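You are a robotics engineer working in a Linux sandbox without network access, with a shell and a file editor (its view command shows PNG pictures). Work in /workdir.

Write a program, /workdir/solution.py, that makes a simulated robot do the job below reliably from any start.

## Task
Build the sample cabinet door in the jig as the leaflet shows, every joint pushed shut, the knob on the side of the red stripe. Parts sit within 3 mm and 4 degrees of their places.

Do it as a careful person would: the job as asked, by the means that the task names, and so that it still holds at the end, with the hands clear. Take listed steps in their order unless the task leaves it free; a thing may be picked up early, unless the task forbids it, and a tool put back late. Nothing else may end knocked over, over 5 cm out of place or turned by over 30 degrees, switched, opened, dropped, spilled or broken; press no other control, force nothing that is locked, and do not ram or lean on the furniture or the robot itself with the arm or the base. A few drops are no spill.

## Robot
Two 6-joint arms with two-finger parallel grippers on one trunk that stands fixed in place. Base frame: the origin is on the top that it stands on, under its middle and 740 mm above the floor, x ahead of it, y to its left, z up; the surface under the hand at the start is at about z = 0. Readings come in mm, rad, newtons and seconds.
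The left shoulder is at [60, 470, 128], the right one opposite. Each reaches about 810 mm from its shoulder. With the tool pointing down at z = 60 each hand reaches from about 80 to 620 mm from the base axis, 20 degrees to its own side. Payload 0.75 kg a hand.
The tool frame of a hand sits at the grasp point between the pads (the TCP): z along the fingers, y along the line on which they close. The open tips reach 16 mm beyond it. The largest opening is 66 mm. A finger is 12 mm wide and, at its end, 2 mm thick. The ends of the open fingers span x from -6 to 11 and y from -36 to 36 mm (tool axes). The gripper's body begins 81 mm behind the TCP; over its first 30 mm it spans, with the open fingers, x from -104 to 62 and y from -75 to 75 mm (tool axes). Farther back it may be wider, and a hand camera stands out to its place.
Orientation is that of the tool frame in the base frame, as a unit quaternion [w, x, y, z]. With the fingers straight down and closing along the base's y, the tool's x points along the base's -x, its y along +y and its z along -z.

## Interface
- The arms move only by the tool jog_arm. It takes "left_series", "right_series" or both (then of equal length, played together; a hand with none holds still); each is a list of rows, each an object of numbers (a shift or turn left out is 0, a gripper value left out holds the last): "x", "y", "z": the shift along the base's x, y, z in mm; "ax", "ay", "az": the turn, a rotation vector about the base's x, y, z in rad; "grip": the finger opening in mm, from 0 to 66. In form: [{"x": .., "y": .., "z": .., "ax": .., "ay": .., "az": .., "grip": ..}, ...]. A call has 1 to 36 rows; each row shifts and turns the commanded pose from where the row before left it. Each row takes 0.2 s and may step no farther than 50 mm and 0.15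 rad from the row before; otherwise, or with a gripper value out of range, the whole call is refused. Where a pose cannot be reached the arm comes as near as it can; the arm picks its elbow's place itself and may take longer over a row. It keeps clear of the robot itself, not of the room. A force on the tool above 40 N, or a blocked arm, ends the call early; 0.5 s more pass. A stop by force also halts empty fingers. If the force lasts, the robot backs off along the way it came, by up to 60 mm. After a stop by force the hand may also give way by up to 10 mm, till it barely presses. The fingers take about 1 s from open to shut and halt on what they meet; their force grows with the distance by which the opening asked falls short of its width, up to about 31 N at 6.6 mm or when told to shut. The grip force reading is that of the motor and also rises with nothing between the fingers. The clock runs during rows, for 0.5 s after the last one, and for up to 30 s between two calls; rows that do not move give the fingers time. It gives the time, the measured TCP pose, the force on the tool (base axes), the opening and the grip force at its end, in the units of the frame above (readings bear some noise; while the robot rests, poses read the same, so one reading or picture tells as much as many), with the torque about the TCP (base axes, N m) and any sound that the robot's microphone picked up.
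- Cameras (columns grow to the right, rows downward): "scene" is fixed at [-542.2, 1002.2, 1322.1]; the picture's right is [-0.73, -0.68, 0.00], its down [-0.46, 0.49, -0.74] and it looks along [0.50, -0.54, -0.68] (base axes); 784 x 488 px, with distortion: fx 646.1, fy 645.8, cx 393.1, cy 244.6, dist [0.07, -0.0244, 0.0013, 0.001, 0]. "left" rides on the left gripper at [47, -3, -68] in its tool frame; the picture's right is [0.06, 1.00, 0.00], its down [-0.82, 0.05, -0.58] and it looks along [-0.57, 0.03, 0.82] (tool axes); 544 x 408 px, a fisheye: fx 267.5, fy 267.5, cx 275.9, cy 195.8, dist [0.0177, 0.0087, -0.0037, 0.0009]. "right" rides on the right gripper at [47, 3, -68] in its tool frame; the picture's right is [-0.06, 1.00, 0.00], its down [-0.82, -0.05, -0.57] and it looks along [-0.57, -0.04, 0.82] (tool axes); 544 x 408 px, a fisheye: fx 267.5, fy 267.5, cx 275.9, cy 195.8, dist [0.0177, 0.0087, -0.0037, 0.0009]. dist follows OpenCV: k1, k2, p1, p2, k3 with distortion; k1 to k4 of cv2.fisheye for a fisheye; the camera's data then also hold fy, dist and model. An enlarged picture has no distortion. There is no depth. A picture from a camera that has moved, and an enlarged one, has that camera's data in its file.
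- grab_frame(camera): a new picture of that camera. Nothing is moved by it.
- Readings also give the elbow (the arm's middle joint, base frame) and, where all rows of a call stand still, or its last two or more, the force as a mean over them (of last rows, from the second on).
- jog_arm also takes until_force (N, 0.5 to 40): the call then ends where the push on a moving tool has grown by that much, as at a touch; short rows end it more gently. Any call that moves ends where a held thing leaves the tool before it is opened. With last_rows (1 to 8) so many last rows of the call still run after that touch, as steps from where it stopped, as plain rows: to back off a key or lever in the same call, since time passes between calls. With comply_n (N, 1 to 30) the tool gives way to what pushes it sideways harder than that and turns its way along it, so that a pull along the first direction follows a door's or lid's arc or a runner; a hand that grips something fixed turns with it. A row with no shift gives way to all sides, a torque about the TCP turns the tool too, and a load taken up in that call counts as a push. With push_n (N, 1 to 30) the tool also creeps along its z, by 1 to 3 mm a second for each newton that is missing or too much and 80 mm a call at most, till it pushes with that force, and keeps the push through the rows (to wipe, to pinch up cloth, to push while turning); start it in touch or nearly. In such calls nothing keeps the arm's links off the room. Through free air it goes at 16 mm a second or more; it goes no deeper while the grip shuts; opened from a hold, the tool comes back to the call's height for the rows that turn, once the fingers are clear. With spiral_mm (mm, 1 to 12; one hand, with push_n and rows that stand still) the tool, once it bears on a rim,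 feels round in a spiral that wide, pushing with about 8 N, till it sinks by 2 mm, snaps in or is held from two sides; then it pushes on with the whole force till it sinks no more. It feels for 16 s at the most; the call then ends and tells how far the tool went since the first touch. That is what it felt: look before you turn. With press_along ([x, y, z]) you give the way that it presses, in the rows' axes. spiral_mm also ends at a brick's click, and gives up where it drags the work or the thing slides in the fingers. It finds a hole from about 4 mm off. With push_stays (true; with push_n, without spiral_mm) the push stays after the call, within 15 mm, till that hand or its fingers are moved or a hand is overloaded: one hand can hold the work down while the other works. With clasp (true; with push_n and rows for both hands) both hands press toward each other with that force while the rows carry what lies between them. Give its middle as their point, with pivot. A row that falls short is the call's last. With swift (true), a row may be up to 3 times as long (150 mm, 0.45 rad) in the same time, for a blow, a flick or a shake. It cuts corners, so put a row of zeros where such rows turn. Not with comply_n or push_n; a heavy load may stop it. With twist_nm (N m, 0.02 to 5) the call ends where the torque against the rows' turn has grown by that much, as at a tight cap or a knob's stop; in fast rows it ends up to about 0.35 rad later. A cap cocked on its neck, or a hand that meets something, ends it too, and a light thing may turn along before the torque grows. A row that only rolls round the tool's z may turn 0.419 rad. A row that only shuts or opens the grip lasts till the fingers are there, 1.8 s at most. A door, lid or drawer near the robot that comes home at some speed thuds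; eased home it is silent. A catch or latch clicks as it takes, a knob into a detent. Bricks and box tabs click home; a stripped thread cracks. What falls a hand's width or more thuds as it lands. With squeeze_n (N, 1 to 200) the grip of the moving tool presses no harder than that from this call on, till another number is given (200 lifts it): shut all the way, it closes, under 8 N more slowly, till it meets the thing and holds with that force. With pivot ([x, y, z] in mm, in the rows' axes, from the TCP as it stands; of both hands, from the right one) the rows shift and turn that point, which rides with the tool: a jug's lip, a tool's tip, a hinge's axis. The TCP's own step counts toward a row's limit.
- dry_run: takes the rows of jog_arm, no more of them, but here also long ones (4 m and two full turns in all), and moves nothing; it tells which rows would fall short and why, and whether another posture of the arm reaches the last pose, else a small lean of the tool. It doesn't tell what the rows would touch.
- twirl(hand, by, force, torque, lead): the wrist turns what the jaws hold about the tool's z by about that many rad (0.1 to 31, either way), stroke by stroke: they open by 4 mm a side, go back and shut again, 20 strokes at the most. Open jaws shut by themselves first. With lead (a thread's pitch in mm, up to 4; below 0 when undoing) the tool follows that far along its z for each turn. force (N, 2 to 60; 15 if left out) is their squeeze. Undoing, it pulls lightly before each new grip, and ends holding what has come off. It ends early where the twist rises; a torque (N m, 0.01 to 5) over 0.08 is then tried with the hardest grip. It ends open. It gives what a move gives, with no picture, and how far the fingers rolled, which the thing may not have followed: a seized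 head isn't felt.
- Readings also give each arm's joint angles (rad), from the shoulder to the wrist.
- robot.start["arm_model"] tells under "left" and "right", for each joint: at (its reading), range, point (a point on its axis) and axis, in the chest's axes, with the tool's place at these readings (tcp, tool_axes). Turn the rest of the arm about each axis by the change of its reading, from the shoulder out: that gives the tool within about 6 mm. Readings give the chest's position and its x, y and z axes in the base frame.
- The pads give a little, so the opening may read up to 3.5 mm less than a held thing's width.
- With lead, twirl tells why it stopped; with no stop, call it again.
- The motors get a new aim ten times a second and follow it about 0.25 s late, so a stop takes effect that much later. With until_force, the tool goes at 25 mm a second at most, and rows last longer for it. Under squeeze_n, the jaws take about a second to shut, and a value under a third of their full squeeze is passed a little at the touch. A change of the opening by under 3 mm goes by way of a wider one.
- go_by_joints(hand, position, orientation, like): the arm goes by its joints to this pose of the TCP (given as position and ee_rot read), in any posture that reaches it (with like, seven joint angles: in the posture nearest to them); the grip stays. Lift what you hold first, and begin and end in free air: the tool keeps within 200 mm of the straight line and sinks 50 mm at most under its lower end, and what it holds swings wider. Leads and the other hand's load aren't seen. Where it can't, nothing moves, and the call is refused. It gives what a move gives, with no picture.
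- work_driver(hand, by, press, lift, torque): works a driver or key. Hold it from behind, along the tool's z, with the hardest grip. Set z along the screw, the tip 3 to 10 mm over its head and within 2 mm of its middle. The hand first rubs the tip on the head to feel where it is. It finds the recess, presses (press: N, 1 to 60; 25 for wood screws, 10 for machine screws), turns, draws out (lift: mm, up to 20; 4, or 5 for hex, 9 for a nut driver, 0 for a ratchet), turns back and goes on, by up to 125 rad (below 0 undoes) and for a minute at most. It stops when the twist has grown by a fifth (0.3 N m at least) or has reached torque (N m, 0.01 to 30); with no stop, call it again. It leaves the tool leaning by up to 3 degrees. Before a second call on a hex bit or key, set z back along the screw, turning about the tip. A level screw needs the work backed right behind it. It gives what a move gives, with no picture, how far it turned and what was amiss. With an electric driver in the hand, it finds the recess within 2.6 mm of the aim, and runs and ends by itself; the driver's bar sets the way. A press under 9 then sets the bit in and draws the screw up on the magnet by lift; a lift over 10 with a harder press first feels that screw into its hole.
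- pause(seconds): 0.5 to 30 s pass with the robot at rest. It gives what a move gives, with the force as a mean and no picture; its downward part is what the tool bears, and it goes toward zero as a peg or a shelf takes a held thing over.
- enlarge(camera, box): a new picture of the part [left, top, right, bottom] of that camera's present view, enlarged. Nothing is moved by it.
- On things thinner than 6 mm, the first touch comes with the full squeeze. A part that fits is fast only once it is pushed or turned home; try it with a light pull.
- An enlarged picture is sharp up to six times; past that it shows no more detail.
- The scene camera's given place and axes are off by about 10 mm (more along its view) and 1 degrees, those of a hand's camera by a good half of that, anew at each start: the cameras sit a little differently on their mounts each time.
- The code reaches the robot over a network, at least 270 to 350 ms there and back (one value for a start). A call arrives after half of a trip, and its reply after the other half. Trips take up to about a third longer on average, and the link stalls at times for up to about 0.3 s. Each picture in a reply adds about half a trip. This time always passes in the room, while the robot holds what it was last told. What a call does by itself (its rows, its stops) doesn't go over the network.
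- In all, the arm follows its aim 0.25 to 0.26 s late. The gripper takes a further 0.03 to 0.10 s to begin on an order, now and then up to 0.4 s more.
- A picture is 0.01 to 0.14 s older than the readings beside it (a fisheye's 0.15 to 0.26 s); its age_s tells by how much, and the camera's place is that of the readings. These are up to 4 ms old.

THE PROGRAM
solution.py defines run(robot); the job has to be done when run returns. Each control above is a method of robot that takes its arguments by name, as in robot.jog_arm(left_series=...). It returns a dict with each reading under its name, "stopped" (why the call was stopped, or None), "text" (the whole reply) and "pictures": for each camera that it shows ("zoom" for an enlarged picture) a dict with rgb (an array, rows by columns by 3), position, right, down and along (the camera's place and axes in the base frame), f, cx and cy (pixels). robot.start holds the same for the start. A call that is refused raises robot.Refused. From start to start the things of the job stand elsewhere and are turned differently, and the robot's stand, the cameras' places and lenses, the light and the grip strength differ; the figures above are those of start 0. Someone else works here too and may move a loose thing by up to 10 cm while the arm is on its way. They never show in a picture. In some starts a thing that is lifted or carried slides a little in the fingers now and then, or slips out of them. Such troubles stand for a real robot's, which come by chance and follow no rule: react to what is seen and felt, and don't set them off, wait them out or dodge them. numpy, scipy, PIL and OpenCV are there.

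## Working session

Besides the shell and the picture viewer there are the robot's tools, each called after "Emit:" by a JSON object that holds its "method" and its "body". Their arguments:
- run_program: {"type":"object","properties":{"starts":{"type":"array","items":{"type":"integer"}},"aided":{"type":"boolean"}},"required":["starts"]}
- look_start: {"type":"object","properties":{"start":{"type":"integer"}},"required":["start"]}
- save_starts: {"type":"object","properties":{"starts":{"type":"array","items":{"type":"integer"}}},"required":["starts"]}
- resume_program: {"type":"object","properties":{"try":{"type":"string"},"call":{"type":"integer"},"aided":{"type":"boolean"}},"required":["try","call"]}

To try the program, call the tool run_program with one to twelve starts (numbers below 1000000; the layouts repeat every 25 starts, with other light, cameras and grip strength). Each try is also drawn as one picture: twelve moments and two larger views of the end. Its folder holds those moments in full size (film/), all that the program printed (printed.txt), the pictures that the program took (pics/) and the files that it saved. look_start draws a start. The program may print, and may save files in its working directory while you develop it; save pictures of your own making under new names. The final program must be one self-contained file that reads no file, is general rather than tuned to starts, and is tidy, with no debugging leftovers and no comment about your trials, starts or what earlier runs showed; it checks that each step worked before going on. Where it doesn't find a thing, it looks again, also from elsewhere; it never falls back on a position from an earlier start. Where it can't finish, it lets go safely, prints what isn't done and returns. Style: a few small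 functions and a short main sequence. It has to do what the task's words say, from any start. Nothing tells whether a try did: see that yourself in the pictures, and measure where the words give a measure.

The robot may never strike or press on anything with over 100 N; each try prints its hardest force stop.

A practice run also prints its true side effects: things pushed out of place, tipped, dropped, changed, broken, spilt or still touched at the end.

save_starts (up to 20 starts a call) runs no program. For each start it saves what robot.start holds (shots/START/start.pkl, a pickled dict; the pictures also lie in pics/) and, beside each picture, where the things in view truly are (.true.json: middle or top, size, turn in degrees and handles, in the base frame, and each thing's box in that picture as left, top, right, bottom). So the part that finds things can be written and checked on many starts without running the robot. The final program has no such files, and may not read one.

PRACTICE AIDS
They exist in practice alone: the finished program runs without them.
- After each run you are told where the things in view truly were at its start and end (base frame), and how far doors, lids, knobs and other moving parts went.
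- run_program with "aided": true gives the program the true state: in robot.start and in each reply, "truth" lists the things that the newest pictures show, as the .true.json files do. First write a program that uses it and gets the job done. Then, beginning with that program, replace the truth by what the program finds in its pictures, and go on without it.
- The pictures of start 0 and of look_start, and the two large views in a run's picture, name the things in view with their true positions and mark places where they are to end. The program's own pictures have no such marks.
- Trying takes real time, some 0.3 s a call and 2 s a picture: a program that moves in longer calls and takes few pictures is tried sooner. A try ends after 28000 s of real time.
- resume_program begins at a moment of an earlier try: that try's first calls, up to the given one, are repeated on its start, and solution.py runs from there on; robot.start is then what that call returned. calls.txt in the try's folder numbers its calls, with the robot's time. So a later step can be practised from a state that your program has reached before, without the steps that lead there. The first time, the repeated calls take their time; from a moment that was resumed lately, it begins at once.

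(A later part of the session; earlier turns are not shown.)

```bash
cd /workdir && cat src/h_cell.py src/i_survey.py
```

```text
# ---------------------------------------------------------------- moving and looking

HOME = {"left": np.array([-0.3, -0.6, 1.7, 0, 1.5, 0]), "right": np.array([0.3, -0.6, 1.7, 0, 1.5, 0])}
ABOVE_FINGERS = turn(X, -0.36)


def bearing(azimuth, elevation):
    return (turn(Z, azimuth) @ turn(Y, -elevation))[..., :3, X]


def lens_pixels(lens, local):
    """Where points in a hand camera's axes lie in its whole picture."""
    aside = norm(local[..., :2], axis=-1, keepdims=True) + 1e-9
    return [lens["cx"], lens["cy"]] + lens["f"] * np.arctan2(aside, local[..., 2:]) * local[..., :2] / aside


def blocked(balls, eye, points):
    """Whether a ball lies between the eye and each point."""
    ways, middles = points - eye, balls[:, :3] - eye
    shares = np.clip(ways @ middles.T / (ways * ways).sum(1, keepdims=True), 0, 1)
    return (norm(shares[..., None] * ways[:, None] - middles, axis=2) < balls[:, 3]).any(1)


class Cell:
    """The two arms, and what is known to stand on the table."""

    def __init__(self, robot):
        self.robot = robot
        self.arms = left, right = [Arm(robot, side) for side in SIDES]
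        left.other, right.other = right, left
        self.unseen = Body("unseen", UNSEEN, shift(y=800))
        self.bodies = []                # all things known
        self.door, self.loose = [], []  # the jig and the parts in it, and the other parts

    def supposing(self, bodies):
        """The same cell with these things on the table instead."""
        cell = copy.copy(self)
        cell.bodies = bodies
        return cell

    def free(self):
        return [arm for arm in self.arms if not arm.load]

    def gaps(self, arm, q, opening=None, ignored=(), alone=False):
        """Least gap between an arm, with its load, and all else, for each row of joint angles."""
        planes = np.vstack([b.planes for b in [ROOM, self.unseen] + self.bodies
                            if b is not arm.load and b not in ignored])
        other, gaps = STAND_BALLS[:1] if alone else arm.other.balls(), []
        for some in np.array_split(q, 1 + len(q) // 60):
            balls, own = arm.balls(some, opening), np.inf
            if arm.load and arm.load not in ignored:
                load = arm.load_balls(some)
                balls, own = np.concatenate([balls, load], 1), gap_to_balls(load, arm.links(some))
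            gaps.append(np.minimum.reduce(np.broadcast_arrays(
                own, gap_to_solids(balls, planes), gap_to_balls(balls, other),
                gap_to_balls(balls[:, len(UPPER_ARM_BALLS):], STAND_BALLS))))
        return np.concatenate(gaps)

    def exits(self, arm, q):
        """Joint angles from which q is reached from above or along the fingers."""
        T = arm.tool(q)
        exits = arm.solve(np.array([shift(z=up) @ T @ shift(z=-back) for up in (0, 50, 110) for back in (0, 50)]))
        return exits[(joint_margin(exits) > -0.05) | (np.arange(len(exits)) == 0)]

    def route(self, arm, goal):
        """Waypoints of a free way to joint angles `goal`, or None."""
        ends = np.array([arm.q, goal])
        (at_start, at_goal), exits = self.gaps(arm, ends), [self.exits(arm, q) for q in ends]
        for stray in np.linspace(0, 1, 400):
            out, back = (options[RANDOM.integers(len(options)) * (stray > 0)] for options in exits)
            vias = [out, back] + stray * RANDOM.normal([0, -0.6, 0, 0, 0, 0], 0.8, (2, 6))
            way = [arm.q, out, *np.clip(vias, JOINT_LOW, JOINT_HIGH)[:2 * (stray > 0.06)], back, goal]
            path = np.vstack([np.linspace(a, b, 2 + int(abs(b - a).max() / 0.04)) for a, b in zip(way, way[1:])])
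            need = np.minimum(32 - 12 * stray, np.minimum(at_start - 2 + 40 * abs(path - arm.q).max(1),
                                                          at_goal - 2 + 40 * abs(path - goal).max(1)))
            if all((self.gaps(arm, path[k::4]) > need[k::4]).all() for k in (1, 3, 0, 2)):
                return [b for a, b in zip(way, way[1:]) if abs(b - a).max() > 1e-3]
        return None

    def go(self, arm, goal, way=None):
        """Take an arm to joint angles, round whatever is in the way."""
        way = way or self.route(arm, goal)
        if way is None:
            raise Failed("no free way for the %s arm" % arm.side)
        if way:
            arm.sweep(way)

    def home(self, arm):
        if abs(arm.q - HOME[arm.side]).max() > 0.1:
            self.go(arm, HOME[arm.side])

    def picture(self, arm, box):
        return View(arm, self.robot.enlarge(camera=arm.side, box=[int(b) for b in box])["pictures"]["zoom"])

    def snap(self, arm, points, rim=14):
        """A picture, from where the arm stands, enlarged to these points."""
        size = np.array(arm.lens["rgb"].shape[1::-1])
        pixels = np.clip(lens_pixels(arm.lens, carry(inv(arm.tool() @ arm.eye), points)), 0, size)
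        side = np.clip(np.ptp(pixels, axis=0).max() + 2 * rim, 96, size.min()) // 1
        corner = np.clip((pixels.min(0) + pixels.max(0) - side) / 2, 0, size - side) // 1
        return self.picture(arm, np.r_[corner, corner + side])

    def viewpoints(self, arm, points, way, distance, roll=None):
        """Joint angles from which the arm's camera sees the points, best first, and their costs.

        `way` is the direction, from the points, in which the camera had best stand.
        """
        azimuth, elevation, reach = grid(np.arange(0, 2 * PI, PI / 12), np.radians([12, 24, 36, 48, 60, 72, 84]),
                                         distance * np.array([0.8, 1, 1.3]))
        places = shift(*points.mean(0)) @ turn(Z, azimuth) @ turn(Y, PI / 2 - elevation) @ shift(z=reach)
        solids = np.vstack([b.planes for b in [ROOM] + self.bodies])
        others = np.vstack([arm.other.balls(), STAND_BALLS])
        covered = np.array([hidden(solids, eye, points) | blocked(others, eye, points) for eye in places[:, :3, 3]])
        cameras = places[:, None] @ turn(X, PI) @ turn(Z, np.arange(0, 2 * PI, PI / 8)) @ ABOVE_FINGERS
        q = arm.solve(cameras @ inv(arm.eye))
        place, spin = np.nonzero(joint_margin(q) > 0.05)
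        q, local = q[place, spin], carry(inv(cameras[place, spin]), points)
        column, row = np.moveaxis(lens_pixels(arm.lens, local), -1, 0)
        missed = covered[place] | (row < 8) | (row > 400) | (abs(column - 272) > np.where(row < 150, 200, row / 3))
        cost = (np.arccos(np.clip(bearing(azimuth, elevation) @ unit(way), -1, 1)) + abs(reach / distance - 1))[place]
        cost += 3 * missed.mean(1) + (0.04 * abs(q - arm.q).sum(1) if roll is None else 0.2 * abs(q[:, 5] - roll))
        for some in np.array_split(np.argsort(cost), 1 + len(cost) // 100):
            for k in some[self.gaps(arm, q[some]) > 28]:
                yield q[k], cost[k]

    def face(self, arms, points, way, distance, roll=None):
        """Bring the camera of the best suited of these arms to see the points. Returns that arm."""
        offers = [(cost, q, arm) for arm in arms
                  for q, cost in itertools.islice(self.viewpoints(arm, points, way, distance, roll), 4)]
        for _, q, arm in sorted(offers, key=lambda offer: offer[0]):
            way = self.route(arm, q)
            if way is not None:
                self.go(arm, q, way)
                return arm
        raise Failed("no place to look from")

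    def look(self, points, way, distance):
        """A picture of the points, by a free hand."""
        return self.snap(self.face(self.free(), points, way, distance), points)


# ---------------------------------------------------------------- getting to know the table

# Where each camera looks first: x, y, azimuth and elevation in degrees, distance, roll of the wrist.
SURVEY = {
    "left": [(310, 40, 100, 60, 420, 1.5), (310, 60, 160, 60, 380, -1.3), (310, 60, 50, 60, 380, 0),
             (450, 200, 150, 70, 400, 2.5), (450, 480, 170, 70, 400, 0), (220, 560, 0, 80, 380, -2.5),
             (100, 230, 30, 75, 380, -1), (130, 50, 60, 70, 400, 0.5)],
    "right": [(310, 20, -100, 60, 420, -1.5), (310, 0, -150, 60, 380, 1.3), (310, 0, -60, 60, 380, 0),
              (430, -150, -150, 70, 400, -2.5), (330, -330, 180, 70, 400, 0), (330, -300, 90, 72, 420, -1),
              (280, -370, -60, 72, 400, 1), (150, -150, -45, 70, 400, 2.5)]}
WIDE, FINGER_BOX = (95, 0, 455, 360), (130, 40, 420, 330)
FLIPS = [np.eye(4), turn(Z, PI), turn(X, PI), turn(Y, PI)]
REAL = 0.47     # least agreement of a body that is really there


def find_eye(cell, arm):
    """Measure how the camera sits behind the fingers."""
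    views, pairs = [], []
    for opening in (20, OPEN):
        arm.grip(opening)
        views.append(cell.picture(arm, FINGER_BOX))
        views[-1].pose, views[-1].free = arm.eye, views[-1].bare
        pairs += [(views[-1], Body("finger", f.shape, inv(arm.tool()) @ f.pose)) for f in arm.fingers()]
    fit(pairs, [loose(views, arm.eye, 7, 0.008)], attempts=8)
    arm.eye = views[0].pose


def survey(cell):
    """Wide pictures of the whole table from both hands."""
    views = []
    for arm in cell.arms:
        cell.home(arm)
    for arm in cell.arms:
        for x, y, azimuth, elevation, distance, roll in SURVEY[arm.side]:
            cell.face([arm], np.array([[x, y, 20.0]]), bearing(*np.radians([azimuth, elevation])), distance, roll)
            if arm.eye is arm.mount:
                find_eye(cell, arm)
            views.append(cell.picture(arm, WIDE))
        cell.home(arm)
    return views


def search(cell, name, shape, views, near=(310, 100), radius=800, guesses=()):
    """Find one more body in the views, adding looks from elsewhere till it shows clearly."""
    for attempt in range(6):
        body, share = find(shape, views, cell.bodies, near, radius * (1 + attempt))
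        for pose in guesses:
            if all(norm((pose - known.pose)[:3, 3]) > 15 for known in cell.bodies):
                again = Body(name, shape, pose)
                again_share = agreement(refit(again, views, cell.bodies, 3, 0.03)[0])
                if again_share > share:
                    body, share = again, again_share
        note("   search", name, round(share, 2), body.pose[:3, 3].round())
        if share > REAL:
            body.name = name
            cell.bodies.append(body)
            return body
        spot = body.pose[:3, 3] if attempt % 2 == 0 else [*near + RANDOM.normal(0, radius / 4, 2), 20]
        for azimuth in RANDOM.uniform(0, PI) + np.array([0, 2.2]):
            views.append(cell.picture(cell.face(cell.free(), np.array([spot]), bearing(azimuth, 1.2), 340), WIDE))
    raise Failed("a %s is not to be seen" % name)


def find_parts(cell, views):
    """Find the parts that are not in the door."""
    old, found = cell.loose, []
    cell.bodies = [body for body in cell.bodies if body.shape not in KINDS] + cell.door[1:]
    x, y = cell.door[0].pose[:2, 3]
    for name, kind, count, *where in (("stile", STILE, 2), ("rail", RAIL, 3), ("panel", PANEL, 2, (x, y - 290), 220)):
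        guesses = [part.pose for part in old if KINDS[part.shape] is kind]
        for _ in range(count - sum(KINDS[part.shape] is kind for part in cell.door[1:])):
            found.append(search(cell, name, kind, views, *where, guesses=guesses))
    cell.loose = found


def level(cell, views):
    """Set the height of the arms so that the things found stand on z = 0."""
    things = cell.door + cell.loose
    sunk = np.median([body.corners[:, Z].min() for body in things if body.shape is not PANEL])
    for arm in cell.arms:
        arm.error[8] -= sunk
    for thing in views + things:
        thing.pose = shift(z=-sunk) @ thing.pose


def side_look(cell, body, points, side, rise):
    """A close picture of some points of a body, from a side given in its axes."""
    way = body.pose[:3, :3] @ side
    view = cell.look(carry(body.pose, points), unit(way + rise * UP), 220)
    share = agreement(fit([(view, body)], [loose([view], body.pose, 2, 0.008)], cell.bodies)[0])
    if share < 0.35:
        raise Failed("the %s is not where it was" % body.name)
    return view


def face_stripe(cell, jig, views):
    """Turn the jig's frame so that the red stripe is on its -y side."""
    for side in (1, -1, 1, -1):
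        if abs(redness(jig, 1, views, cell.bodies) - redness(jig, -1, views, cell.bodies)) > 0.25:
            break
        views = views + [side_look(cell, jig, box(90, [26.3 * side], [26]), [0, side, 0], RANDOM.uniform(0.8, 1.6))]
    jig.pose = jig.pose @ FLIPS[int(redness(jig, 1, views, cell.bodies) > redness(jig, -1, views, cell.bodies))]


def groove_signs(cell, part, axis, views=()):
    """How clearly a part's two narrow faces, on the + and the - side of an axis, show a groove."""
    sides, signs = np.eye(3)[axis] * [[1], [-1]], []
    for side in sides:
        if part.pose[Z, :3] @ side > -0.7 and (not views or part.pose[Z, :3] @ side < 0.7):
            views = [*views, side_look(cell, part, 20 * side + box(60, 9.5, 60) * (1 - abs(side)), side, 0.8)]
        signs.append(grooved(part, side, 50, views, cell.bodies))
    return np.array(signs)


def stile_signs(cell, stile):
    """For each way in which a stile's frame may be flipped: the signs of a knob, and of a groove on top."""
    views = [side_look(cell, stile, box((105 * end, 150 * end), 30, 20), [end, 0, 0], 6) for end in (1, -1)]
    flipped = [Body("stile", STILE, stile.pose @ flip) for flip in FLIPS]
    others = [body for body in cell.bodies if body is not stile]
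    knobs = [0.4 if body.pose[Z, Y] > 0.7 else knobbed(body, views, others) for body in flipped]
    return knobs, np.repeat(np.minimum(groove_signs(cell, stile, Z, views), 2 * GROOVE_STEP), 2)


def name_parts(cell):
    """Tell which stile and which rail is which, and turn their frames as their grooves and the knob lie."""
    seated = [part.shape for part in cell.door]
    stiles, rails = ([part for part in cell.loose if part.shape is kind] for kind in (STILE, RAIL))
    signs = [stile_signs(cell, stile) for stile in stiles]
    note("stiles", np.round(signs, 2).tolist())
    for k, (stile, (knobs, grooves)) in enumerate(zip(stiles, signs)):
        if KNOB_STILE not in seated and k == np.argmax([max(knobs) for knobs, _ in signs]):
            stile.name, stile.shape, flip = "knob stile", KNOB_STILE, np.argmax(knobs - grooves)
        else:
            stile.name, stile.shape, flip = "plain stile", PLAIN_STILE, np.argmax(grooves)
        stile.pose = stile.pose @ FLIPS[flip]
    signs = [groove_signs(cell, rail, X) for rail in rails]
    note("rails", np.round(signs, 2).tolist())
    for k, (rail, grooves) in enumerate(zip(rails, signs)):
        middle = MIDDLE_RAIL not in seated and k == np.argmax(np.min(signs, 1))
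        rail.name, rail.shape = ("middle rail", MIDDLE_RAIL) if middle else ("end rail", END_RAIL)
        rail.pose = rail.pose @ FLIPS[np.argmax(grooves)]


def explore(cell):
    """Calibrate the arms and find everything on the table."""
    cell.bodies, cell.loose = [], []
    views = survey(cell)
    cell.bodies.append(find_leaflet(calibrate(cell.arms, views), views))
    jig = search(cell, "jig", JIG, views)
    cell.door = [jig]
    find_parts(cell, views)
    level(cell, views)
    x, y = jig.pose[:2, 3]
    search(cell, "rail holder", RAIL_HOLDER, views, (x, y + 290), 160)
    panels = [part.pose for part in cell.loose if part.shape is PANEL]
    feet, yaw = carry(np.array(panels), [[0, 0, -66.5]]).mean((0, 1)), np.arctan2(panels[0][Y, X], panels[0][X, X])
    cell.bodies.append(Body("panel holder", PANEL_HOLDER, shift(*feet[:2]) @ turn(Z, yaw)))
    cell.unseen.pose = shift(y=y - 470)
    face_stripe(cell, jig, views)
    name_parts(cell)


def take_stock(cell):
    """See which parts still stand in the door, and find the others anew."""
    views = survey(cell)
    for part in cell.door[1:]:
        seen = Body(part.name, part.shape, part.pose)
        others = [body for body in cell.bodies if body is not part]
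        share = agreement(refit(seen, views, others, 1.5, 0.01)[0])
        note("   stands", part.name, round(share, 2), norm(seen.corners - part.corners, axis=1).max().round(1))
        if share < 0.35:
            cell.door.remove(part)
    find_parts(cell, views)
    name_parts(cell)
```

```bash
cd /workdir && cat src/j_plan.py src/k_skills.py src/l_main.py
```

```text
# ---------------------------------------------------------------- choosing grips

# A place for a part: its pose there, and the height above that at which it first meets the others.
Joint = namedtuple("Joint", "pose entry")
SPARE = 10                  # how much wider than a part the fingers open round it
NEAR, FAR = 10, 55          # distances of the fingertips from a part at which the hand looks at it
LIFT, HOVER = 70, 20
NEVER = 1000.0
ACROSS = {X: turn(Z, PI / 2), Y: np.eye(4), Z: turn(X, PI / 2)}
# For each kind of part: its axis along which the fingers close, the width, and the spots to grip.
GRIPS = {
    STILE: [(Y, 19, box([-50, -25, 0, 25, 50], [0], [-9, 9])), (Z, 40, box([-40, 0, 40], [0], [0]))],
    RAIL: [(Y, 19, box([0], [0], [-46, -15, 15, 46])), (X, 40, box([0], [0], [-50, -25, 0, 25, 50])),
           (X, 24, box([0], [0], 70))],
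    PANEL: [(Y, 6, box([-30, 0, 30], [0], [-48, 0, 48]))]}


@functools.cache
def catalogue(shape):
    """The tool's poses in a part, and the widths, of all grips that leave the part room in the hand."""
    poses, widths = [], []
    for axis, width, spots in GRIPS[KINDS[shape]]:
        spot, angle, roll = grid(range(len(spots)), np.arange(0, 2 * PI, PI / 12), (0, PI))
        G = shift(*spots[spot].T) @ ACROSS[axis] @ turn(Y, angle) @ turn(Z, roll) @ shift(*-CONTACT)
        G = G[gap_to_solids(carry_balls(G, hand_balls(width + SPARE)), shape.planes) > 3.5]
        poses, widths = poses + list(G), widths + [width] * len(G)
    return np.array(poses), np.array(widths)


def backed(shape, grasps, gap):
    """Grips drawn back along the fingers till their tips are this far from the part."""
    depths = np.arange(0, 120, 2.0)
    inside = distance(shape.planes, carry(grasps, [4.6, 0, 16] - depths[:, None] * UP)) < 3.5
    return grasps @ shift(z=-gap - (inside * depths).max(-1))


def lever(grasps):
    """Where grips touch a part, seen from its middle."""
    return carry(grasps, CONTACT[None])[..., 0, :]


@functools.cache
def meeting_poses(count):
    """Poses in the air between the arms in which a part might change hands."""
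    poses = shift(*RANDOM.uniform([200, -110, 280], [400, 110, 430], (count, 3)).T)
    poses[:, :3, :3] = Rotation.from_quat(RANDOM.normal(size=(count, 4))).as_matrix()
    return poses


def exchange_costs(side, held, offered):
    """Cost of passing a part from each grip `held` on this side to each grip `offered` to the other hand."""
    reach, hands = [], []
    for hand, (grasps, widths) in zip(sorted(SIDES, key=lambda s: s != side), (held, offered)):
        reach.append(np.float32([joint_margin(inverse(hand, meeting_poses(700) @ G)) > 0.25 for G in grasps]))
        hands.append(np.float32([carry_balls(G, hand_balls(w + SPARE)) for G, w in zip(grasps, widths)]))
    gaps = np.array([gap_to_balls(hands[1], balls) for balls in hands[0]])
    chances = reach[0] @ reach[1].T
    costs = 2 + np.maximum(0, 20 - gaps) / 8 + 3 / (chances + 1) + norm(lever(offered[0]), axis=1) / 100
    return np.where((gaps > 7) & (chances > 1), costs, NEVER)


@functools.cache
def exchange_table(shape):
    return exchange_costs("left", catalogue(shape), catalogue(shape))


def visit_costs(cell, arm, part, pose, lift, grasps, widths):
    """Cost of having the hand at each grip of a part at this pose, coming or going with or without it."""
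    T = pose @ grasps
    q = arm.solve(np.array([T, T @ shift(z=-25), pose @ backed(part.shape, grasps, FAR), shift(z=lift) @ T]))
    margin, costs = joint_margin(q).min(0), np.full(len(T), NEVER)
    for width in set(widths):
        k = np.flatnonzero((margin > 0.04) & (widths == width) & (T[:, Z, Z] < -0.45))
        if len(k):
            openings = (width + SPARE, width + SPARE, OPEN, width)
            gap = np.min([cell.gaps(arm, a[k], opening, [part], True) + slack
                          for a, opening, slack in zip(q, openings, (0, -2, -12, -12))], 0)
            costs[k] = np.where(gap > 0.5, 3 / (np.maximum(gap, 0) + 1) + 0.06 / margin[k], NEVER)
    return costs


def pick_costs(cell, arm, part, pose):
    """Cost of lifting a part from this pose with each grip."""
    grasps, widths = catalogue(part.shape)
    upright = -(pose @ grasps)[:, Z, Z]
    sideways = norm(np.cross(lever(grasps), pose[Z, :3]), axis=1)
    return visit_costs(cell, arm, part, pose, LIFT, grasps, widths) + 2 * (1 - upright) + sideways / 50


def place_costs(cell, arm, part, joint, grasps, widths):
    """Cost of putting a part into its joint with each grip."""
    upright = -(joint.pose @ grasps)[:, Z, Z]
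    sideways = norm(np.cross(lever(grasps), joint.pose[Z, :3]), axis=1)
    return (visit_costs(cell, arm, part, joint.pose, joint.entry + 2 * HOVER, grasps, widths)
            + 6 * (1 - upright) + sideways / 12)


def costs_to_go(cell, part, joints):
    """For each arm and grip, the least cost of getting the part into one of the joints from there."""
    left, right = cell.arms
    final = {arm: np.min([place_costs(cell, arm, part, joint, *catalogue(part.shape)) for joint in joints], 0)
             for arm in cell.arms}
    table, costs = {left: exchange_table(part.shape), right: exchange_table(part.shape).T}, final
    for _ in range(2):
        costs = {arm: np.minimum(final[arm], (table[arm] + costs[arm.other]).min(1)) for arm in cell.arms}
    return costs


def best_pick(cell, part, joints):
    """The cost, the arm and the grip's number of the easiest way to get a part into one of the joints."""
    togo = costs_to_go(cell, part, joints)
    costs = np.array([pick_costs(cell, arm, part, part.pose) + togo[arm] for arm in cell.arms])
    side, k = np.unravel_index(costs.argmin(), costs.shape)
    return costs.min(), cell.arms[side], k


def liftable(cell, part, pose):
    return any(pick_costs(cell, arm, part, pose).min() < NEVER for arm in cell.arms)


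def meeting(cell, giver, grasp):
    """The best pose of the giver's part for the other hand to take it with this grip, or None."""
    taker, poses = giver.other, meeting_poses(6000)
    q = np.array([arm.solve(poses @ G) for arm, grip in ((giver, giver.grasp), (taker, grasp))
                  for G in (grip, backed(giver.load.shape, grip, FAR))])
    ease = np.minimum(joint_margin(q).min(0), 0.4)
    travel = abs(q[0] - giver.q).sum(1) + abs(q[3] - taker.q).sum(1)
    for k in np.argsort(0.02 * travel - ease)[:min(60, (ease > 0.1).sum())]:
        gaps = [cell.gaps(giver, q[:2, k]).min(), cell.gaps(taker, q[2:, k], OPEN, [giver.load], True).min(),
                gap_to_balls(giver.links(q[:2, k]), taker.balls(q[2:, k])).min(),
                gap_to_balls(giver.balls(q[:2, k]), taker.links(q[2:, k])).min(),
                gap_to_balls(taker.links(q[2:, k]), giver.load_balls(q[0, k])).min()]
        if min(gaps) > 25:
            return poses[k]
    return None


# ---------------------------------------------------------------- gripping and carrying

def note(*words):
    print(*words)


def sight(cell, arm, part, mm, rad):
    """Measure a part with this arm's camera."""
    before, view = part.pose, cell.snap(arm, part.corners, 25)
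    for scale in (1, 3):
        part.pose = before
        share = agreement(refit(part, [view], cell.bodies, mm * scale, rad * scale, 3 * scale)[0])
        note("  sight", part.name, round(share, 2), rel(before, part))
        if share > REAL:
            if arm.other.load is part:
                arm.other.hold(part)
            return
    part.pose = before
    raise Failed("the %s is not where it was" % part.name)


def close_on(cell, arm, part, grasp, width):
    """Approach a part, steering by the hand's camera, and grip it."""
    cell.go(arm, arm.solve(part.pose @ backed(part.shape, grasp, FAR)))
    sight(cell, arm, part, 3, 0.03)
    arm.reach(part.pose @ backed(part.shape, grasp, NEAR))
    sight(cell, arm, part, 1.5, 0.015)
    arm.width = width
    arm.grip(width + SPARE)
    arm.reach(part.pose @ backed(part.shape, grasp, NEAR))
    if arm.glide(part.pose @ grasp, (part.pose @ grasp)[:3, Z]) > 4:
        raise Failed("the fingers were held back at the %s" % part.name)
    miss = step_between(np.eye(4), inv(part.pose @ grasp) @ arm.tool())
    arm.grip(0)
    note("  grip", arm.side, width, arm.opening, miss.round(2), lever(grasp).round(), grasp[:3, Z].round(2))
    if not width - 4 < arm.opening < width + 1.5:
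        raise Failed("the fingers did not meet the %s" % part.name)
    arm.load, arm.grasp = part, grasp @ to_pose(miss * [1, 0, 1, 0, 1, 0])


def let_go(arm, spare=SPARE):
    """Open the hand and draw it back."""
    part, arm.load = arm.load, None
    arm.grip(arm.width + spare)
    arm.slide(arm.tool() @ inv(arm.grasp) @ backed(part.shape, arm.grasp, FAR), 10)
    arm.grip(OPEN)


def pick(cell, part, joints):
    """Lift a part with the hand and grip that lead most easily to one of the joints."""
    cost, arm, k = best_pick(cell, part, joints)
    if cost >= NEVER:
        raise Failed("there is no room to grip the %s" % part.name)
    cell.home(arm.other)
    close_on(cell, arm, part, *[a[k] for a in catalogue(part.shape)])
    arm.slide(shift(z=LIFT) @ arm.tool(), 8)
    return arm


def hand_over(cell, giver, costs):
    """Pass the part to the other hand, with the grip that costs least."""
    part, taker = giver.load, giver.other
    grasps, widths = catalogue(part.shape)
    cell.home(taker)
    for k in np.argsort(costs)[:min(20, (costs < NEVER).sum())]:
        pose = meeting(cell, giver, grasps[k])
        if pose is not None:
            cell.go(giver, giver.solve(pose @ giver.grasp))
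            close_on(cell, taker, part, grasps[k], widths[k])
            let_go(giver)
            cell.home(giver)
            return taker
    raise Failed("the %s cannot change hands" % part.name)


def bring(cell, part, joints):
    """Bring the part over one of the joints, in a hand that can put it in. Returns that arm and joint."""
    arm = next((arm for arm in cell.arms if arm.load is part), None) or pick(cell, part, joints)
    togo = costs_to_go(cell, part, joints)
    for _ in range(4):
        held = arm.grasp[None], np.array([arm.width])
        costs = [place_costs(cell, arm, part, joint, *held)[0] for joint in joints]
        passing = exchange_costs(arm.side, held, catalogue(part.shape))[0] + togo[arm.other]
        if min(costs) < min(NEVER, passing.min() + 0.5):
            joint = joints[np.argmin(costs)]
            cell.home(arm.other)
            cell.go(arm, arm.solve(shift(z=joint.entry + 2 * HOVER) @ joint.pose @ arm.grasp))
            return arm, joint
        arm = hand_over(cell, arm, passing)
    raise Failed("no grip suits the %s" % part.name)


# ---------------------------------------------------------------- closing joints

def door_views(cell, observer, points):
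    """Pictures of these points and of the whole door from two sides, as a list for each side."""
    whole, groups = np.vstack([body.corners for body in cell.door] + [points]), []
    ways = bearing(SIDES[observer.side] * np.array([1.05, 2.6]), 0.4)
    for way in sorted(ways, key=lambda way: -way @ (observer.tool()[:3, 3] - points.mean(0))):
        cell.face([observer], points, way, 250)
        groups.append([cell.snap(observer, points), cell.snap(observer, whole)])
    return groups


def measure(cell, observer, part, joint):
    """Measure a part at its joint against the door. Returns how far it was from where it was thought to be."""
    holder, before = observer.other, Body(part.name, part.shape, part.pose)
    points = np.vstack([part.corners, part.corners - 45 * UP])
    points = points[points[:, Z] < points[:, Z].min() + 170]
    groups, pivot = door_views(cell, observer, points), shift(*points.mean(0))
    slacks, views = [loose(group, pivot, 1.5, 0.005) for group in groups], sum(groups, [])
    freedom = loose([part], part.pose, [1.5, 1, 2.5], [0.015, 0.02, 0.01])
    if holder.load is part:
        views.append(cell.snap(holder, points))
        slacks.append(loose([views[-1], part], pivot, 2, 0.008))
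        freedom = loose([part], holder.tool() @ shift(*CONTACT), [2.5, 0.7, 2.5], [0.02, 0.035, 0.01])
    for scale in (1, 3):
        part.pose = before.pose
        found, _ = fit([(view, body) for view in views for body in cell.door + [part]],
                       slacks + [freedom._replace(sigma=freedom.sigma * scale)], cell.bodies, 2 * scale)
        share = agreement([marks for marks in found if marks.body is part])
        note("  measure", round(share, 2), [round(agreement([m for m in found if m.body is b]), 2) for b in cell.door], rel(before.pose, part), rel(joint.pose, part))
        if share > REAL:
            if holder.load is part:
                holder.hold(part)
            return norm(part.corners - before.corners, axis=1).max()
    part.pose = before.pose
    raise Failed("the %s is not where it should be" % part.name)


def line_up(cell, arm, joint):
    """Hold the part over its joint, till measuring it changes little."""
    for _ in range(4):
        arm.reach(shift(z=joint.entry + HOVER) @ joint.pose @ arm.grasp)
        if measure(cell, arm.other, arm.load, joint) < 2.5:
            break


def tip_in(arm, joint):
    """Lay a stile into the jig: one end first, along to the end block, then the other end."""
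    def tilted(x, z, tilt):
        return joint.pose @ shift(x + 150, 0, z - 20) @ turn(Y, tilt) @ shift(-150, 0, 20) @ arm.grasp

    arm.reach(tilted(-5, 28, 0.04))
    arm.glide(tilted(-5, 7, 0.04), -UP, blind=12)
    poses = [tilted(-5, 7, 0.04), tilted(4, 7, 0.04), tilted(4, 1, 0), tilted(0, -6, 0)]
    arm.follow(arm.solve(np.vstack([between(a, b, 6) for a, b in zip(poses, poses[1:])])), onward=True)


def lower(arm, joint, offset):
    """Lower the part into its joint, set off a little in the joint's axes. Returns the height left."""
    part, pose = arm.load, joint.pose @ shift(*offset)
    if part.shape is PLAIN_STILE:
        tip_in(arm, joint)
    else:
        foot = part.shape.corners[:, Z].min() * joint.pose[Z, :3]
        arm.glide(shift(z=-6) @ pose @ arm.grasp, -UP, carry(inv(arm.grasp), foot), joint.entry + 9)
    note("  lowered", rel(joint.pose, part), force(arm))
    return (part.pose - joint.pose)[Z, 3]


def insert(cell, arm, joint):
    """Put the held part into its joint and push it home."""
    for offset in ((0, 0), (0, 0), (1.5, 0), (-1.5, 0), (0, 1.2), (0, -1.2)):
        line_up(cell, arm, joint)
        if lower(arm, joint, offset) < 5:
            arm.press(15)
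            note("  pressed", rel(joint.pose, arm.load), force(arm))
            let_go(arm, 2 * SPARE)
            return
        arm.ease()
        arm.slide(shift(z=joint.entry + HOVER - (arm.load.pose - joint.pose)[Z, 3]) @ arm.tool(), 4)
    raise Failed("the %s does not go into its joint" % arm.load.name)


def fit_part(cell, part, joints):
    """Bring a part to one of the joints, close the joint and check it."""
    arm, joint = bring(cell, part, joints)
    checkpoint(part.name, cell, arm, joint)
    insert(cell, arm, joint)
    cell.home(arm)
    part.pose = joint.pose
    if measure(cell, arm.other, part, joint) > 4:
        raise Failed("the %s does not sit in its place" % part.name)
    part.pose = joint.pose
    cell.loose.remove(part)
    cell.door.append(part)


# ---------------------------------------------------------------- the leaflet's steps

# In the leaflet's order: a part, its pose in the jig, the flips that leave it the same, and its joint's entry.
Place = namedtuple("Place", "name shape pose flips entry")
PLACES = [
    Place("plain stile", PLAIN_STILE, shift(z=32), FLIPS[:2], 20),
    *[Place("end rail", END_RAIL, end @ shift(-130, 0, 112), FLIPS[::2], 16) for end in FLIPS[:2]],
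    Place("middle rail", MIDDLE_RAIL, shift(z=112), FLIPS, 16),
    *[Place("panel", PANEL, shift(x, 0, 112), FLIPS, 142.5) for x in (-65, 65)],
    Place("knob stile", KNOB_STILE, shift(z=192), FLIPS[:1], 16)]


def open_places(cell):
    jig = cell.door[0]
    return [place for place in PLACES
            if all(norm((jig.pose @ place.pose - part.pose)[:3, 3]) > 10 for part in cell.door)]


def ghosts(cell, places):
    """Stand-ins for the parts that will fill these places."""
    return [Body(place.name, place.shape, cell.door[0].pose @ place.pose) for place in places]


def when_needed(cell, part):
    """The cell as it will be when this part's turn has come at the latest, without the other loose parts."""
    places = open_places(cell)
    turn_number = max(k for k, place in enumerate(places) if place.shape is part.shape)
    return cell.supposing([b for b in cell.bodies if b not in cell.loose] + ghosts(cell, places[:turn_number]))


def in_the_way(cell, part):
    """Whether a loose part lies where the door will stand, or will be shut in by it."""
    door = np.vstack([body.planes for body in ghosts(cell, open_places(cell))])
    balls = carry_balls(part.pose, part.shape.balls)
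    return gap_to_solids(balls, door) < 5 or not liftable(when_needed(cell, part), part, part.pose)


def free_spots(cell, part):
    """The nearest places on the table where a part can lie clear of everything."""
    rests = np.array([rest.pose @ flip for rest in RESTS[KINDS[part.shape]] for flip in FLIPS])
    rests = rests[carry(rests, part.shape.corners)[..., Z].min(1) > -0.1]
    rest = rests[np.argmax(rests[:, Z, :3] @ part.pose[Z, :3] - rests[:, Z, 3] / 80)]
    x, y, yaw = grid(np.arange(100, 560, 35), np.arange(-350, 540, 35), np.arange(0, 2 * PI, PI / 4))
    poses = shift(x, y) @ turn(Z, yaw) @ rest
    others = np.vstack([b.planes for b in cell.bodies + [cell.unseen] + ghosts(cell, PLACES) if b is not part])
    later, spots = when_needed(cell, part), []
    for pose in poses[np.argsort(norm((poses - part.pose)[:, :3, 3], axis=1) + RANDOM.uniform(0, 80, len(poses)))]:
        balls = carry_balls(pose, part.shape.balls)
        if (abs(balls[:, X] - 330).max() < 280 and gap_to_balls(balls, STAND_BALLS) > 30
                and gap_to_solids(balls, others) > 35 and liftable(later, part, pose)):
            spots.append(Joint(pose, 20))
            if len(spots) == 8:
                break
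    if not spots:
        raise Failed("there is no room to put the %s down" % part.name)
    return spots


def put_aside(cell, part):
    """Lay a part down at a free spot."""
    note("put aside", part.name)
    arm, spot = bring(cell, part, free_spots(cell, part))
    arm.reach(shift(z=HOVER) @ spot.pose @ arm.grasp)
    arm.glide(shift(z=-5) @ spot.pose @ arm.grasp, -UP, blind=10)
    arm.ease()
    let_go(arm)
    part.pose = spot.pose


def blocker(cell, parts):
    """A loose part that can be lifted, and that keeps one of these parts from being lifted."""
    for other, part in itertools.product(cell.loose, parts):
        without = cell.supposing([body for body in cell.bodies if body is not other])
        if other is not part and liftable(without, part, part.pose) and liftable(cell, other, other.pose):
            return other
    raise Failed("there is no room to grip the %s" % parts[0].name)


def advance(cell):
    """Do the next thing: clear the way, or put in the leaflet's next part."""
    places = open_places(cell)
    joints = [Joint(cell.door[0].pose @ place.pose @ flip, place.entry)
              for place in places if place.shape is places[0].shape for flip in place.flips]
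    parts = [part for part in cell.loose if part.shape is places[0].shape]
    held = [arm.load for arm in cell.arms if arm.load]
    if held:
        return fit_part(cell, held[0], joints) if held[0] in parts else put_aside(cell, held[0])
    awkward = [part for part in cell.loose if in_the_way(cell, part)]
    urgent = [part for part in parts if part in awkward] if set(awkward) <= set(parts) else []
    wanted = urgent or [part for part in awkward if part not in parts] or parts
    movable = [part for part in wanted if liftable(cell, part, part.pose)]
    if not movable:
        return put_aside(cell, blocker(cell, wanted))
    if movable[0] not in parts:
        return put_aside(cell, movable[0])
    return fit_part(cell, min(movable, key=lambda part: best_pick(cell, part, joints)[0]), joints)


def withdraw(cell):
    """After a failed step, get both hands clear of things; a part that is held stays in one hand."""
    for arm in cell.arms:
        arm.ease()
        if arm.load and arm.other.load:
            let_go(arm)
        elif not arm.load and (arm.opening < OPEN - 5 or cell.gaps(arm, arm.q[None])[0] < 20):
            arm.grip(max(arm.opening, arm.width) + SPARE)
            arm.slide(arm.tool() @ shift(z=-70), 8)
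            arm.grip(OPEN)
        elif arm.load and cell.gaps(arm, arm.q[None])[0] < 10:
            arm.slide(shift(z=40) @ arm.tool(), 6)


def build(cell):
    """Work till the door is whole, looking things over again after each mishap."""
    todo, mishaps = [explore], 0
    while todo or open_places(cell):
        try:
            while todo:
                todo[0](cell)
                todo.pop(0)
            if open_places(cell):
                checkpoint("advance", cell)
                advance(cell)
        except Failed as trouble:
            mishaps += 1
            print("Trouble: %s." % trouble)
            if mishaps > 6:
                raise
            todo = [withdraw] + [step for step in todo if step is explore]
            if len(todo) == 1 and len(cell.free()) == 2:
                todo.append(take_stock)
    for arm in cell.arms:
        cell.home(arm)
```

```bash
cd /workdir && cat dev/harn.py dev/lib.py dev/show.py dev/p8.py dev/x0.py mont.py; ls runs | tail -30
```

```text
import pickle, time, traceback, builtins, resource
cv2.setNumThreads(1)
np.set_printoptions(precision=2, suppress=True, linewidth=200)
LOG, FITS, VIEWS, OUT = [], [], {}, open('out.txt', 'w', buffering=1)
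SHAPES = {v: k for k, v in list(globals().items()) if isinstance(v, Shape)}; SHAPES.update({f: 'FINGERS[%d]' % i for i, f in enumerate(FINGERS)})
def print(*a, **k): builtins.print('[%d]' % (len(LOG) - 1), *a, file=OUT)
def strip(r): return dict(r, pictures={k: dict(p, rgb=None) for k, p in (r.get('pictures') or {}).items()})
class Rec:
    def __init__(s, robot): s.r = robot; s.start = robot.start; s.Refused = robot.Refused; LOG.append(('start', {}, strip(robot.start)))
    def __getattr__(s, n):
        def f(**k):
            out = getattr(s.r, n)(**k); LOG.append((n, k, strip(out)))
            if out.get('stopped'): print('STOP', out['stopped'])
            return out
        return f
_vi, _fit = View.__init__, fit
def vi(s, *a):
    _vi(s, *a); s.n = len(LOG) - 1; VIEWS[s.n] = dict(f=s.f, middle=s.middle, side=s.arm.side, free=cv2.imencode('.png', s.free)[1])
View.__init__ = vi
def fit(pairs, slacks, bodies=(), attempts=2):
    things = list(dict.fromkeys([t for p in pairs for t in p] + list(bodies))); ix = things.index; before = [t.pose for t in things]
    r = _fit(pairs, slacks, bodies, attempts)
    if len(pairs) < 14 or len(slacks) > 1: FITS.append(dict(call=len(LOG) - 1, things=[t.n if isinstance(t, View) else (t.name, SHAPES[t.shape]) for t in things], before=before, after=[t.pose for t in things],
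        pairs=[(ix(v), ix(b)) for v, b in pairs], slacks=[([ix(m) for m in s.members if m in things], s.pivot, s.sigma) for s in slacks], attempts=attempts, share=agreement(r[0])))
    return r
def guarded(job, robot):
    try: job(Rec(robot))
    except Exception as e: print(traceback.format_exc()); builtins.print(repr(e)[:100])
    finally:
        print('END sim', [r['time_s'] for n, k, r in LOG if 'time_s' in r][-1], 'cpu', round(time.process_time()), 'MB', resource.getrusage(0).ru_maxrss // 1024, 'pics', len(VIEWS))
        pickle.dump(LOG, open('log.pkl', 'wb')); pickle.dump((VIEWS, FITS), open('fits.pkl', 'wb'))
class Pk(pickle.Pickler):
    def persistent_id(s, o):
        if isinstance(o, Shape): return ('shape', SHAPES[o])
        if isinstance(o, Rec): return ('robot', 0)
        if isinstance(o, type) and o.__name__ in globals() and o is globals()[o.__name__] and o.__module__ == __name__: return ('shape', o.__name__)
def checkpoint(tag, *state):
    with open('ck_%d.pkl' % (len(LOG) - 1 + CALL0[0]), 'wb') as f: Pk(f).dump(state)
    print('CK', tag, len(LOG) - 1 + CALL0[0])
CALL0 = [0]
def restore(robot, run, call):
    CALL0[0] = call
    class Up(pickle.Unpickler):
        def persistent_load(s, p): return robot if p[0] == 'robot' else eval(p[1])
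    return Up(open('/workdir/runs/%s/ck_%d.pkl' % (run, call), 'rb')).load()
def rel(joint_pose, part):
    return (step_between(np.eye(4), inv(joint_pose) @ part.pose) * [1, 1, 1, 57.3, 57.3, 57.3]).round(1)
def force(arm):
    r = next(l[2] for l in LOG[::-1] if arm.side + '_force' in l[2]); return np.round(r[arm.side + '_force'])
import pickle,time,sys,glob,json,os
sys.path.insert(0,'/workdir')
for f in sorted(glob.glob('/workdir/src/*.py')): exec(compile(open(f).read(),f,'exec'))
from mont import mont
np.set_printoptions(precision=2,suppress=True,linewidth=200)
def loadlog(run):
    d=glob.glob(f'/workdir/runs/{run}*')[0]; L=pickle.load(open(d+'/log.pkl','rb')); F=sorted(glob.glob(d+'/pics/*zoom.png')); i=0
    for n,k,r in L:
        if n=='enlarge' and i<len(F): r['pictures']['zoom']['file']=F[i]; i+=1
    return L
def rgb(p):
    if p['rgb'] is None: p['rgb']=np.ascontiguousarray(cv2.imread(p['file'])[:,:,::-1])
    return p
def draw(v,bodies,scale=2,occ=None):
    im=cv2.resize((v.rgb[:,:,::-1]*(0.75+0.25/255*v.free[...,None])).astype(np.uint8),None,fx=scale,fy=scale,interpolation=cv2.INTER_CUBIC)
    sol=np.vstack([b.planes for b in occ or bodies])
    for b in bodies:
        m=Marks(v,b,sol)
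        for p,s in zip(m.pixels,m.spans):
            a,c=((p-s*.5+.5)*scale-.5)*16,((p+s*.5+.5)*scale-.5)*16
            cv2.line(im,a.astype(int),c.astype(int),(0,255,0),1,cv2.LINE_AA,4)
    return im
class Fake:
    def __init__(s,L): s.start=L[0][2]
def replay(L,arms):
    """yields (arm, other arm, box, picture, truth) with readings set"""
    for n,k,r in L[1:]:
        if 'left_position' in r:
            for a in arms.values(): a.read(r)
        if n=='enlarge': yield arms[k['camera']],arms['left' if k['camera']=='right' else 'right'],k['box'],rgb(r['pictures']['zoom']),r.get('truth')
SURV=sorted(os.path.basename(d) for d in glob.glob('/workdir/runs/009*')+glob.glob('/workdir/runs/010*'))
def survey_views(run):
    L=loadlog(run); arms={h:Arm(Fake(L),h) for h in SIDES}; F={h:[] for h in SIDES}; arms['left'].other=arms['right']; arms['right'].other=arms['left']; V=[]; T={}
    for a,o,b,p,t in replay(L,arms):
        for x in t or []: T[(x['name'],round(x['centre'][0]/8),round(x['centre'][1]/8))]=x
        v=View(a,p)
        if b[0]==130:
            v.pose=a.eye; F[a.side]+=[(v,Body('f',f.shape,inv(a.tool())@f.pose)) for f in a.fingers()]
            if len(F[a.side])==4:
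                a.eye=pickle.load(open(f'/workdir/tmp/eye_{run}.pkl','rb'))[a.side]
        else:
            v.wide=b[0]==95; V.append(v)
    return arms,V,list(T.values())
def truth_bodies(T):
    B=[]
    for x in T:
        n=x['name']; P=shift(*x['centre'])@turn(Z,np.radians(x['yaw']))
        if n=='plain stile': B.append(Body(n,PLAIN_STILE,P))
        if n=='knob stile': B.append(Body(n,KNOB_STILE,P@shift(y=9.5)))
        if n.endswith('rail') and x['tilt']==90 and x['centre'][2]<12: P[2,3]=9.5; B.append(Body(n,RAIL,P@turn(X,PI/2)))
        if n=='rail holder': P[2,3]=0; B.append(Body(n,RAIL_HOLDER,P@turn(Z,PI/2)))
        if n=='panel holder': P[2,3]=0; B.append(Body(n,PANEL_HOLDER,P))
        if n=='door panel': B.append(Body(n,PANEL,P))
    return B
def calibrated(run):
    arms,V,T=survey_views(run); A=list(arms.values()); E,p=pickle.load(open(f'/workdir/tmp/cal_{run}.pkl','rb'))
    for a,e in zip(A,E): a.error=e
    for v in V: v.pose=v.arm.tool(v.q)@v.arm.eye
    return A,V,T,p
def nearest(T,b):
    c=[x for x in T if b.name.split()[-1] in x['name'].split()[-1] and (b.name in x['name'])]
    if not c: return None,999
    p=carry(b.pose,(b.shape.corners.min(0)+b.shape.corners.max(0))/2)
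    x=min(c,key=lambda x:norm(p-x['centre'])); return x,norm(p-x['centre'])
def sketch(bodies,hl=None,extra=(),title=''):
    im=np.full((720,1200,3),255,np.uint8); f=lambda p:np.int32(np.c_[650-p[:,1],680-p[:,0]])
    for b in sorted(bodies,key=lambda b:b.corners[:,2].max()):
        for s in b.shape.solids:
            h=cv2.convexHull(f(carry(b.pose,s))); cv2.fillConvexPoly(im,h,(150,150,255) if b is hl else (220,220,220)); cv2.polylines(im,[h],True,(0,0,0),1)
    for s in list(STAND_BALLS[[0,-1,-4]])+list(extra): cv2.circle(im,f(s[None])[0],int(s[3]),(255,0,0),1)
    cv2.putText(im,title,(10,40),0,1.2,(0,0,0),2)
    return im
def rundir(run): return sorted(glob.glob(f'/workdir/runs/{run}'))[-1]
def load_fits(run):
    d=rundir(run); VS,FS=pickle.load(open(d+'/fits.pkl','rb')); L=pickle.load(open(d+'/log.pkl','rb'))
    F=sorted(glob.glob(d+'/pics/*zoom.png')); N=[i for i,l in enumerate(L) if l[0]=='enlarge']
    for i,f in zip(N,F[len(F)-len(N):]):
        if i in VS: VS[i]['file']=f
    return VS,FS,L
def revive(VS,F,when='after'):
    T=[]
    for t,P in zip(F['things'],F[when]):
        if isinstance(t,tuple): T.append(Body(t[0],eval(t[1]),P))
        else:
            v=View.__new__(View); d=VS[t]; v.f,v.middle,v.pose,v.n,v.side=d['f'],d['middle'],P,t,d['side']; v.free=cv2.imdecode(d['free'],0); v.rgb=np.ascontiguousarray(cv2.imread(d['file'])[:,:,::-1]); T.append(v)
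    return T,[(T[a],T[b]) for a,b in F['pairs']],[Slack([T[m] for m in ms],p,s) for ms,p,s in F['slacks']],[t for t in T if isinstance(t,Body)]
def label(im,s): cv2.putText(im,s,(4,16),0,.55,(0,255,255),1,cv2.LINE_AA); return im
def restore(run,call,robot=None):
    class Up(pickle.Unpickler):
        def persistent_load(s,p): return robot if p[0]=='robot' else eval(p[1])
    return Up(open('%s/ck_%d.pkl'%(rundir(run),call),'rb')).load()
# show.py RUN cols width call[r|b] ...   (r: raw, b: before)
exec(open('/workdir/dev/lib.py').read())
VS,FS,L=load_fits(sys.argv[1]); ims=[]; w=int(sys.argv[3])
for a in sys.argv[4:]:
    c=int(a.rstrip('rb')); Fs=[F for F in FS if F['call']==c]
    if not Fs: ims.append(label(cv2.imread(VS[c]['file']),a)); continue
    T,P,S,B=revive(VS,Fs[-1],'before' if a[-1]=='b' else 'after')
    for v in dict.fromkeys(v for v,b in P):
        ims.append(label(draw(v,[] if a[-1]=='r' else [b for u,b in P if u is v],w/544,B),f'{v.n} {v.side[0]}'))
mont(ims,int(sys.argv[2]),w)
def run(robot): guarded(lambda r: build(Cell(r)), robot)
def at(joint, x=0, y=0, z=0, lean=0, tilt=0, pivot=(0, 0, 0), yaw=0):
    P = shift(*pivot)
    return joint.pose @ shift(x, y, z) @ P @ turn(X, lean) @ turn(Y, tilt) @ turn(Z, yaw) @ inv(P)

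def go_path(arm, joint, poses, tag):
    st = arm.follow(list(arm.solve(np.array(poses) @ arm.grasp)))
    print('   ', tag, rel(joint.pose, arm.load), force(arm), st or '')
    return st

def between(A, B, n):
    s = step_between(A, B); return [stepped(A, s * (k + 1) / n) for k in range(n)]

def hover(cell, arm, joint, door):
    cell.go(arm, arm.solve(shift(z=joint.entry + HOVER) @ joint.pose @ arm.grasp))
    measure(cell, arm, door, [1.05], 3, 0.04)
    arm.reach(shift(z=joint.entry + 8) @ joint.pose @ arm.grasp)
    measure(cell, arm, door, [None, 2.6], 1, 0.01)

def placed(cell, arm, part, joint, door):
    view = cell.snap(arm.other, part.corners)
    pivot = shift(*part.pose[:3, 3])
    found, _ = fit([(view, body) for body in door + [part]], [loose([view], pivot, 1.5, 0.005), loose([part], pivot, 3, 0.03)], cell.bodies)
    print("  placed", rel(joint.pose, part))
    part.pose = joint.pose
    for a in (arm.other, arm): cell.home(a)

def canon(arm, joint_pose):
    part = arm.load; flip = np.round(inv(joint_pose) @ part.pose); flip[:3, 3] = 0
    part.pose = part.pose @ inv(flip); arm.hold(part)
def which(robot, table):
    p = np.array(robot.start['right_position'])
    for run, call in table:
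        L = pickle.load(open('/workdir/runs/%s/log.pkl' % run, 'rb'))
        r = next(l[2] for l in L[:call + 1][::-1] if 'right_position' in l[2])
        if 'right_position' not in robot.start or norm(p - r['right_position']) < 2: return restore(robot, run, call)
def regrip(cell, arm):
    part = arm.load; own = cell.snap(arm, part.corners); before = part.pose
    found, _ = fit([(own, part)], [loose([part], arm.tool() @ shift(*CONTACT), [1.5, 0, 1.5], [0, 0.04, 0])], [], 2)
    print('     slip', rel(before, part), round(agreement(found), 2)); arm.hold(part)
import sys,cv2,numpy as np,os
def mont(ims, cols=2, w=None, out='/workdir/tmp/v.png', labels=None):
    ims=[cv2.imread(i) if isinstance(i,str) else i for i in ims]
    if w: ims=[cv2.resize(i,(w,int(i.shape[0]*w/i.shape[1])),interpolation=cv2.INTER_AREA if w<i.shape[1] else cv2.INTER_CUBIC) for i in ims]
    H=max(i.shape[0] for i in ims); W=max(i.shape[1] for i in ims)
    rows=(len(ims)+cols-1)//cols
    o=np.zeros((rows*H,cols*W,3),np.uint8)
    for k,i in enumerate(ims):
        y,x=(k//cols)*H,(k%cols)*W
        o[y:y+i.shape[0],x:x+i.shape[1]]=i if i.ndim==3 else i[...,None]
        if labels: cv2.putText(o,str(labels[k]),(x+4,y+14),0,0.5,(0,255,255),1)
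    cv2.imwrite(out,o)
if __name__=='__main__':
    cols=int(sys.argv[1]); w=int(sys.argv[2]) or None
    mont(sys.argv[3:],cols,w,labels=[os.path.basename(f) for f in sys.argv[3:]])
009_start51
009_start52
009_start53
009_start54
009_start55
009_start56
009_start57
009_start58
009_start59
009_start60
009_start61
010_start62
010_start63
010_start64
010_start66
010_start68
010_start69
010_start70
010_start71
010_start72
010_start73
010_start74
011_start13
011_start22
011_start9
012_start13
012_start22
012_start9
013_start22
014_start22
```

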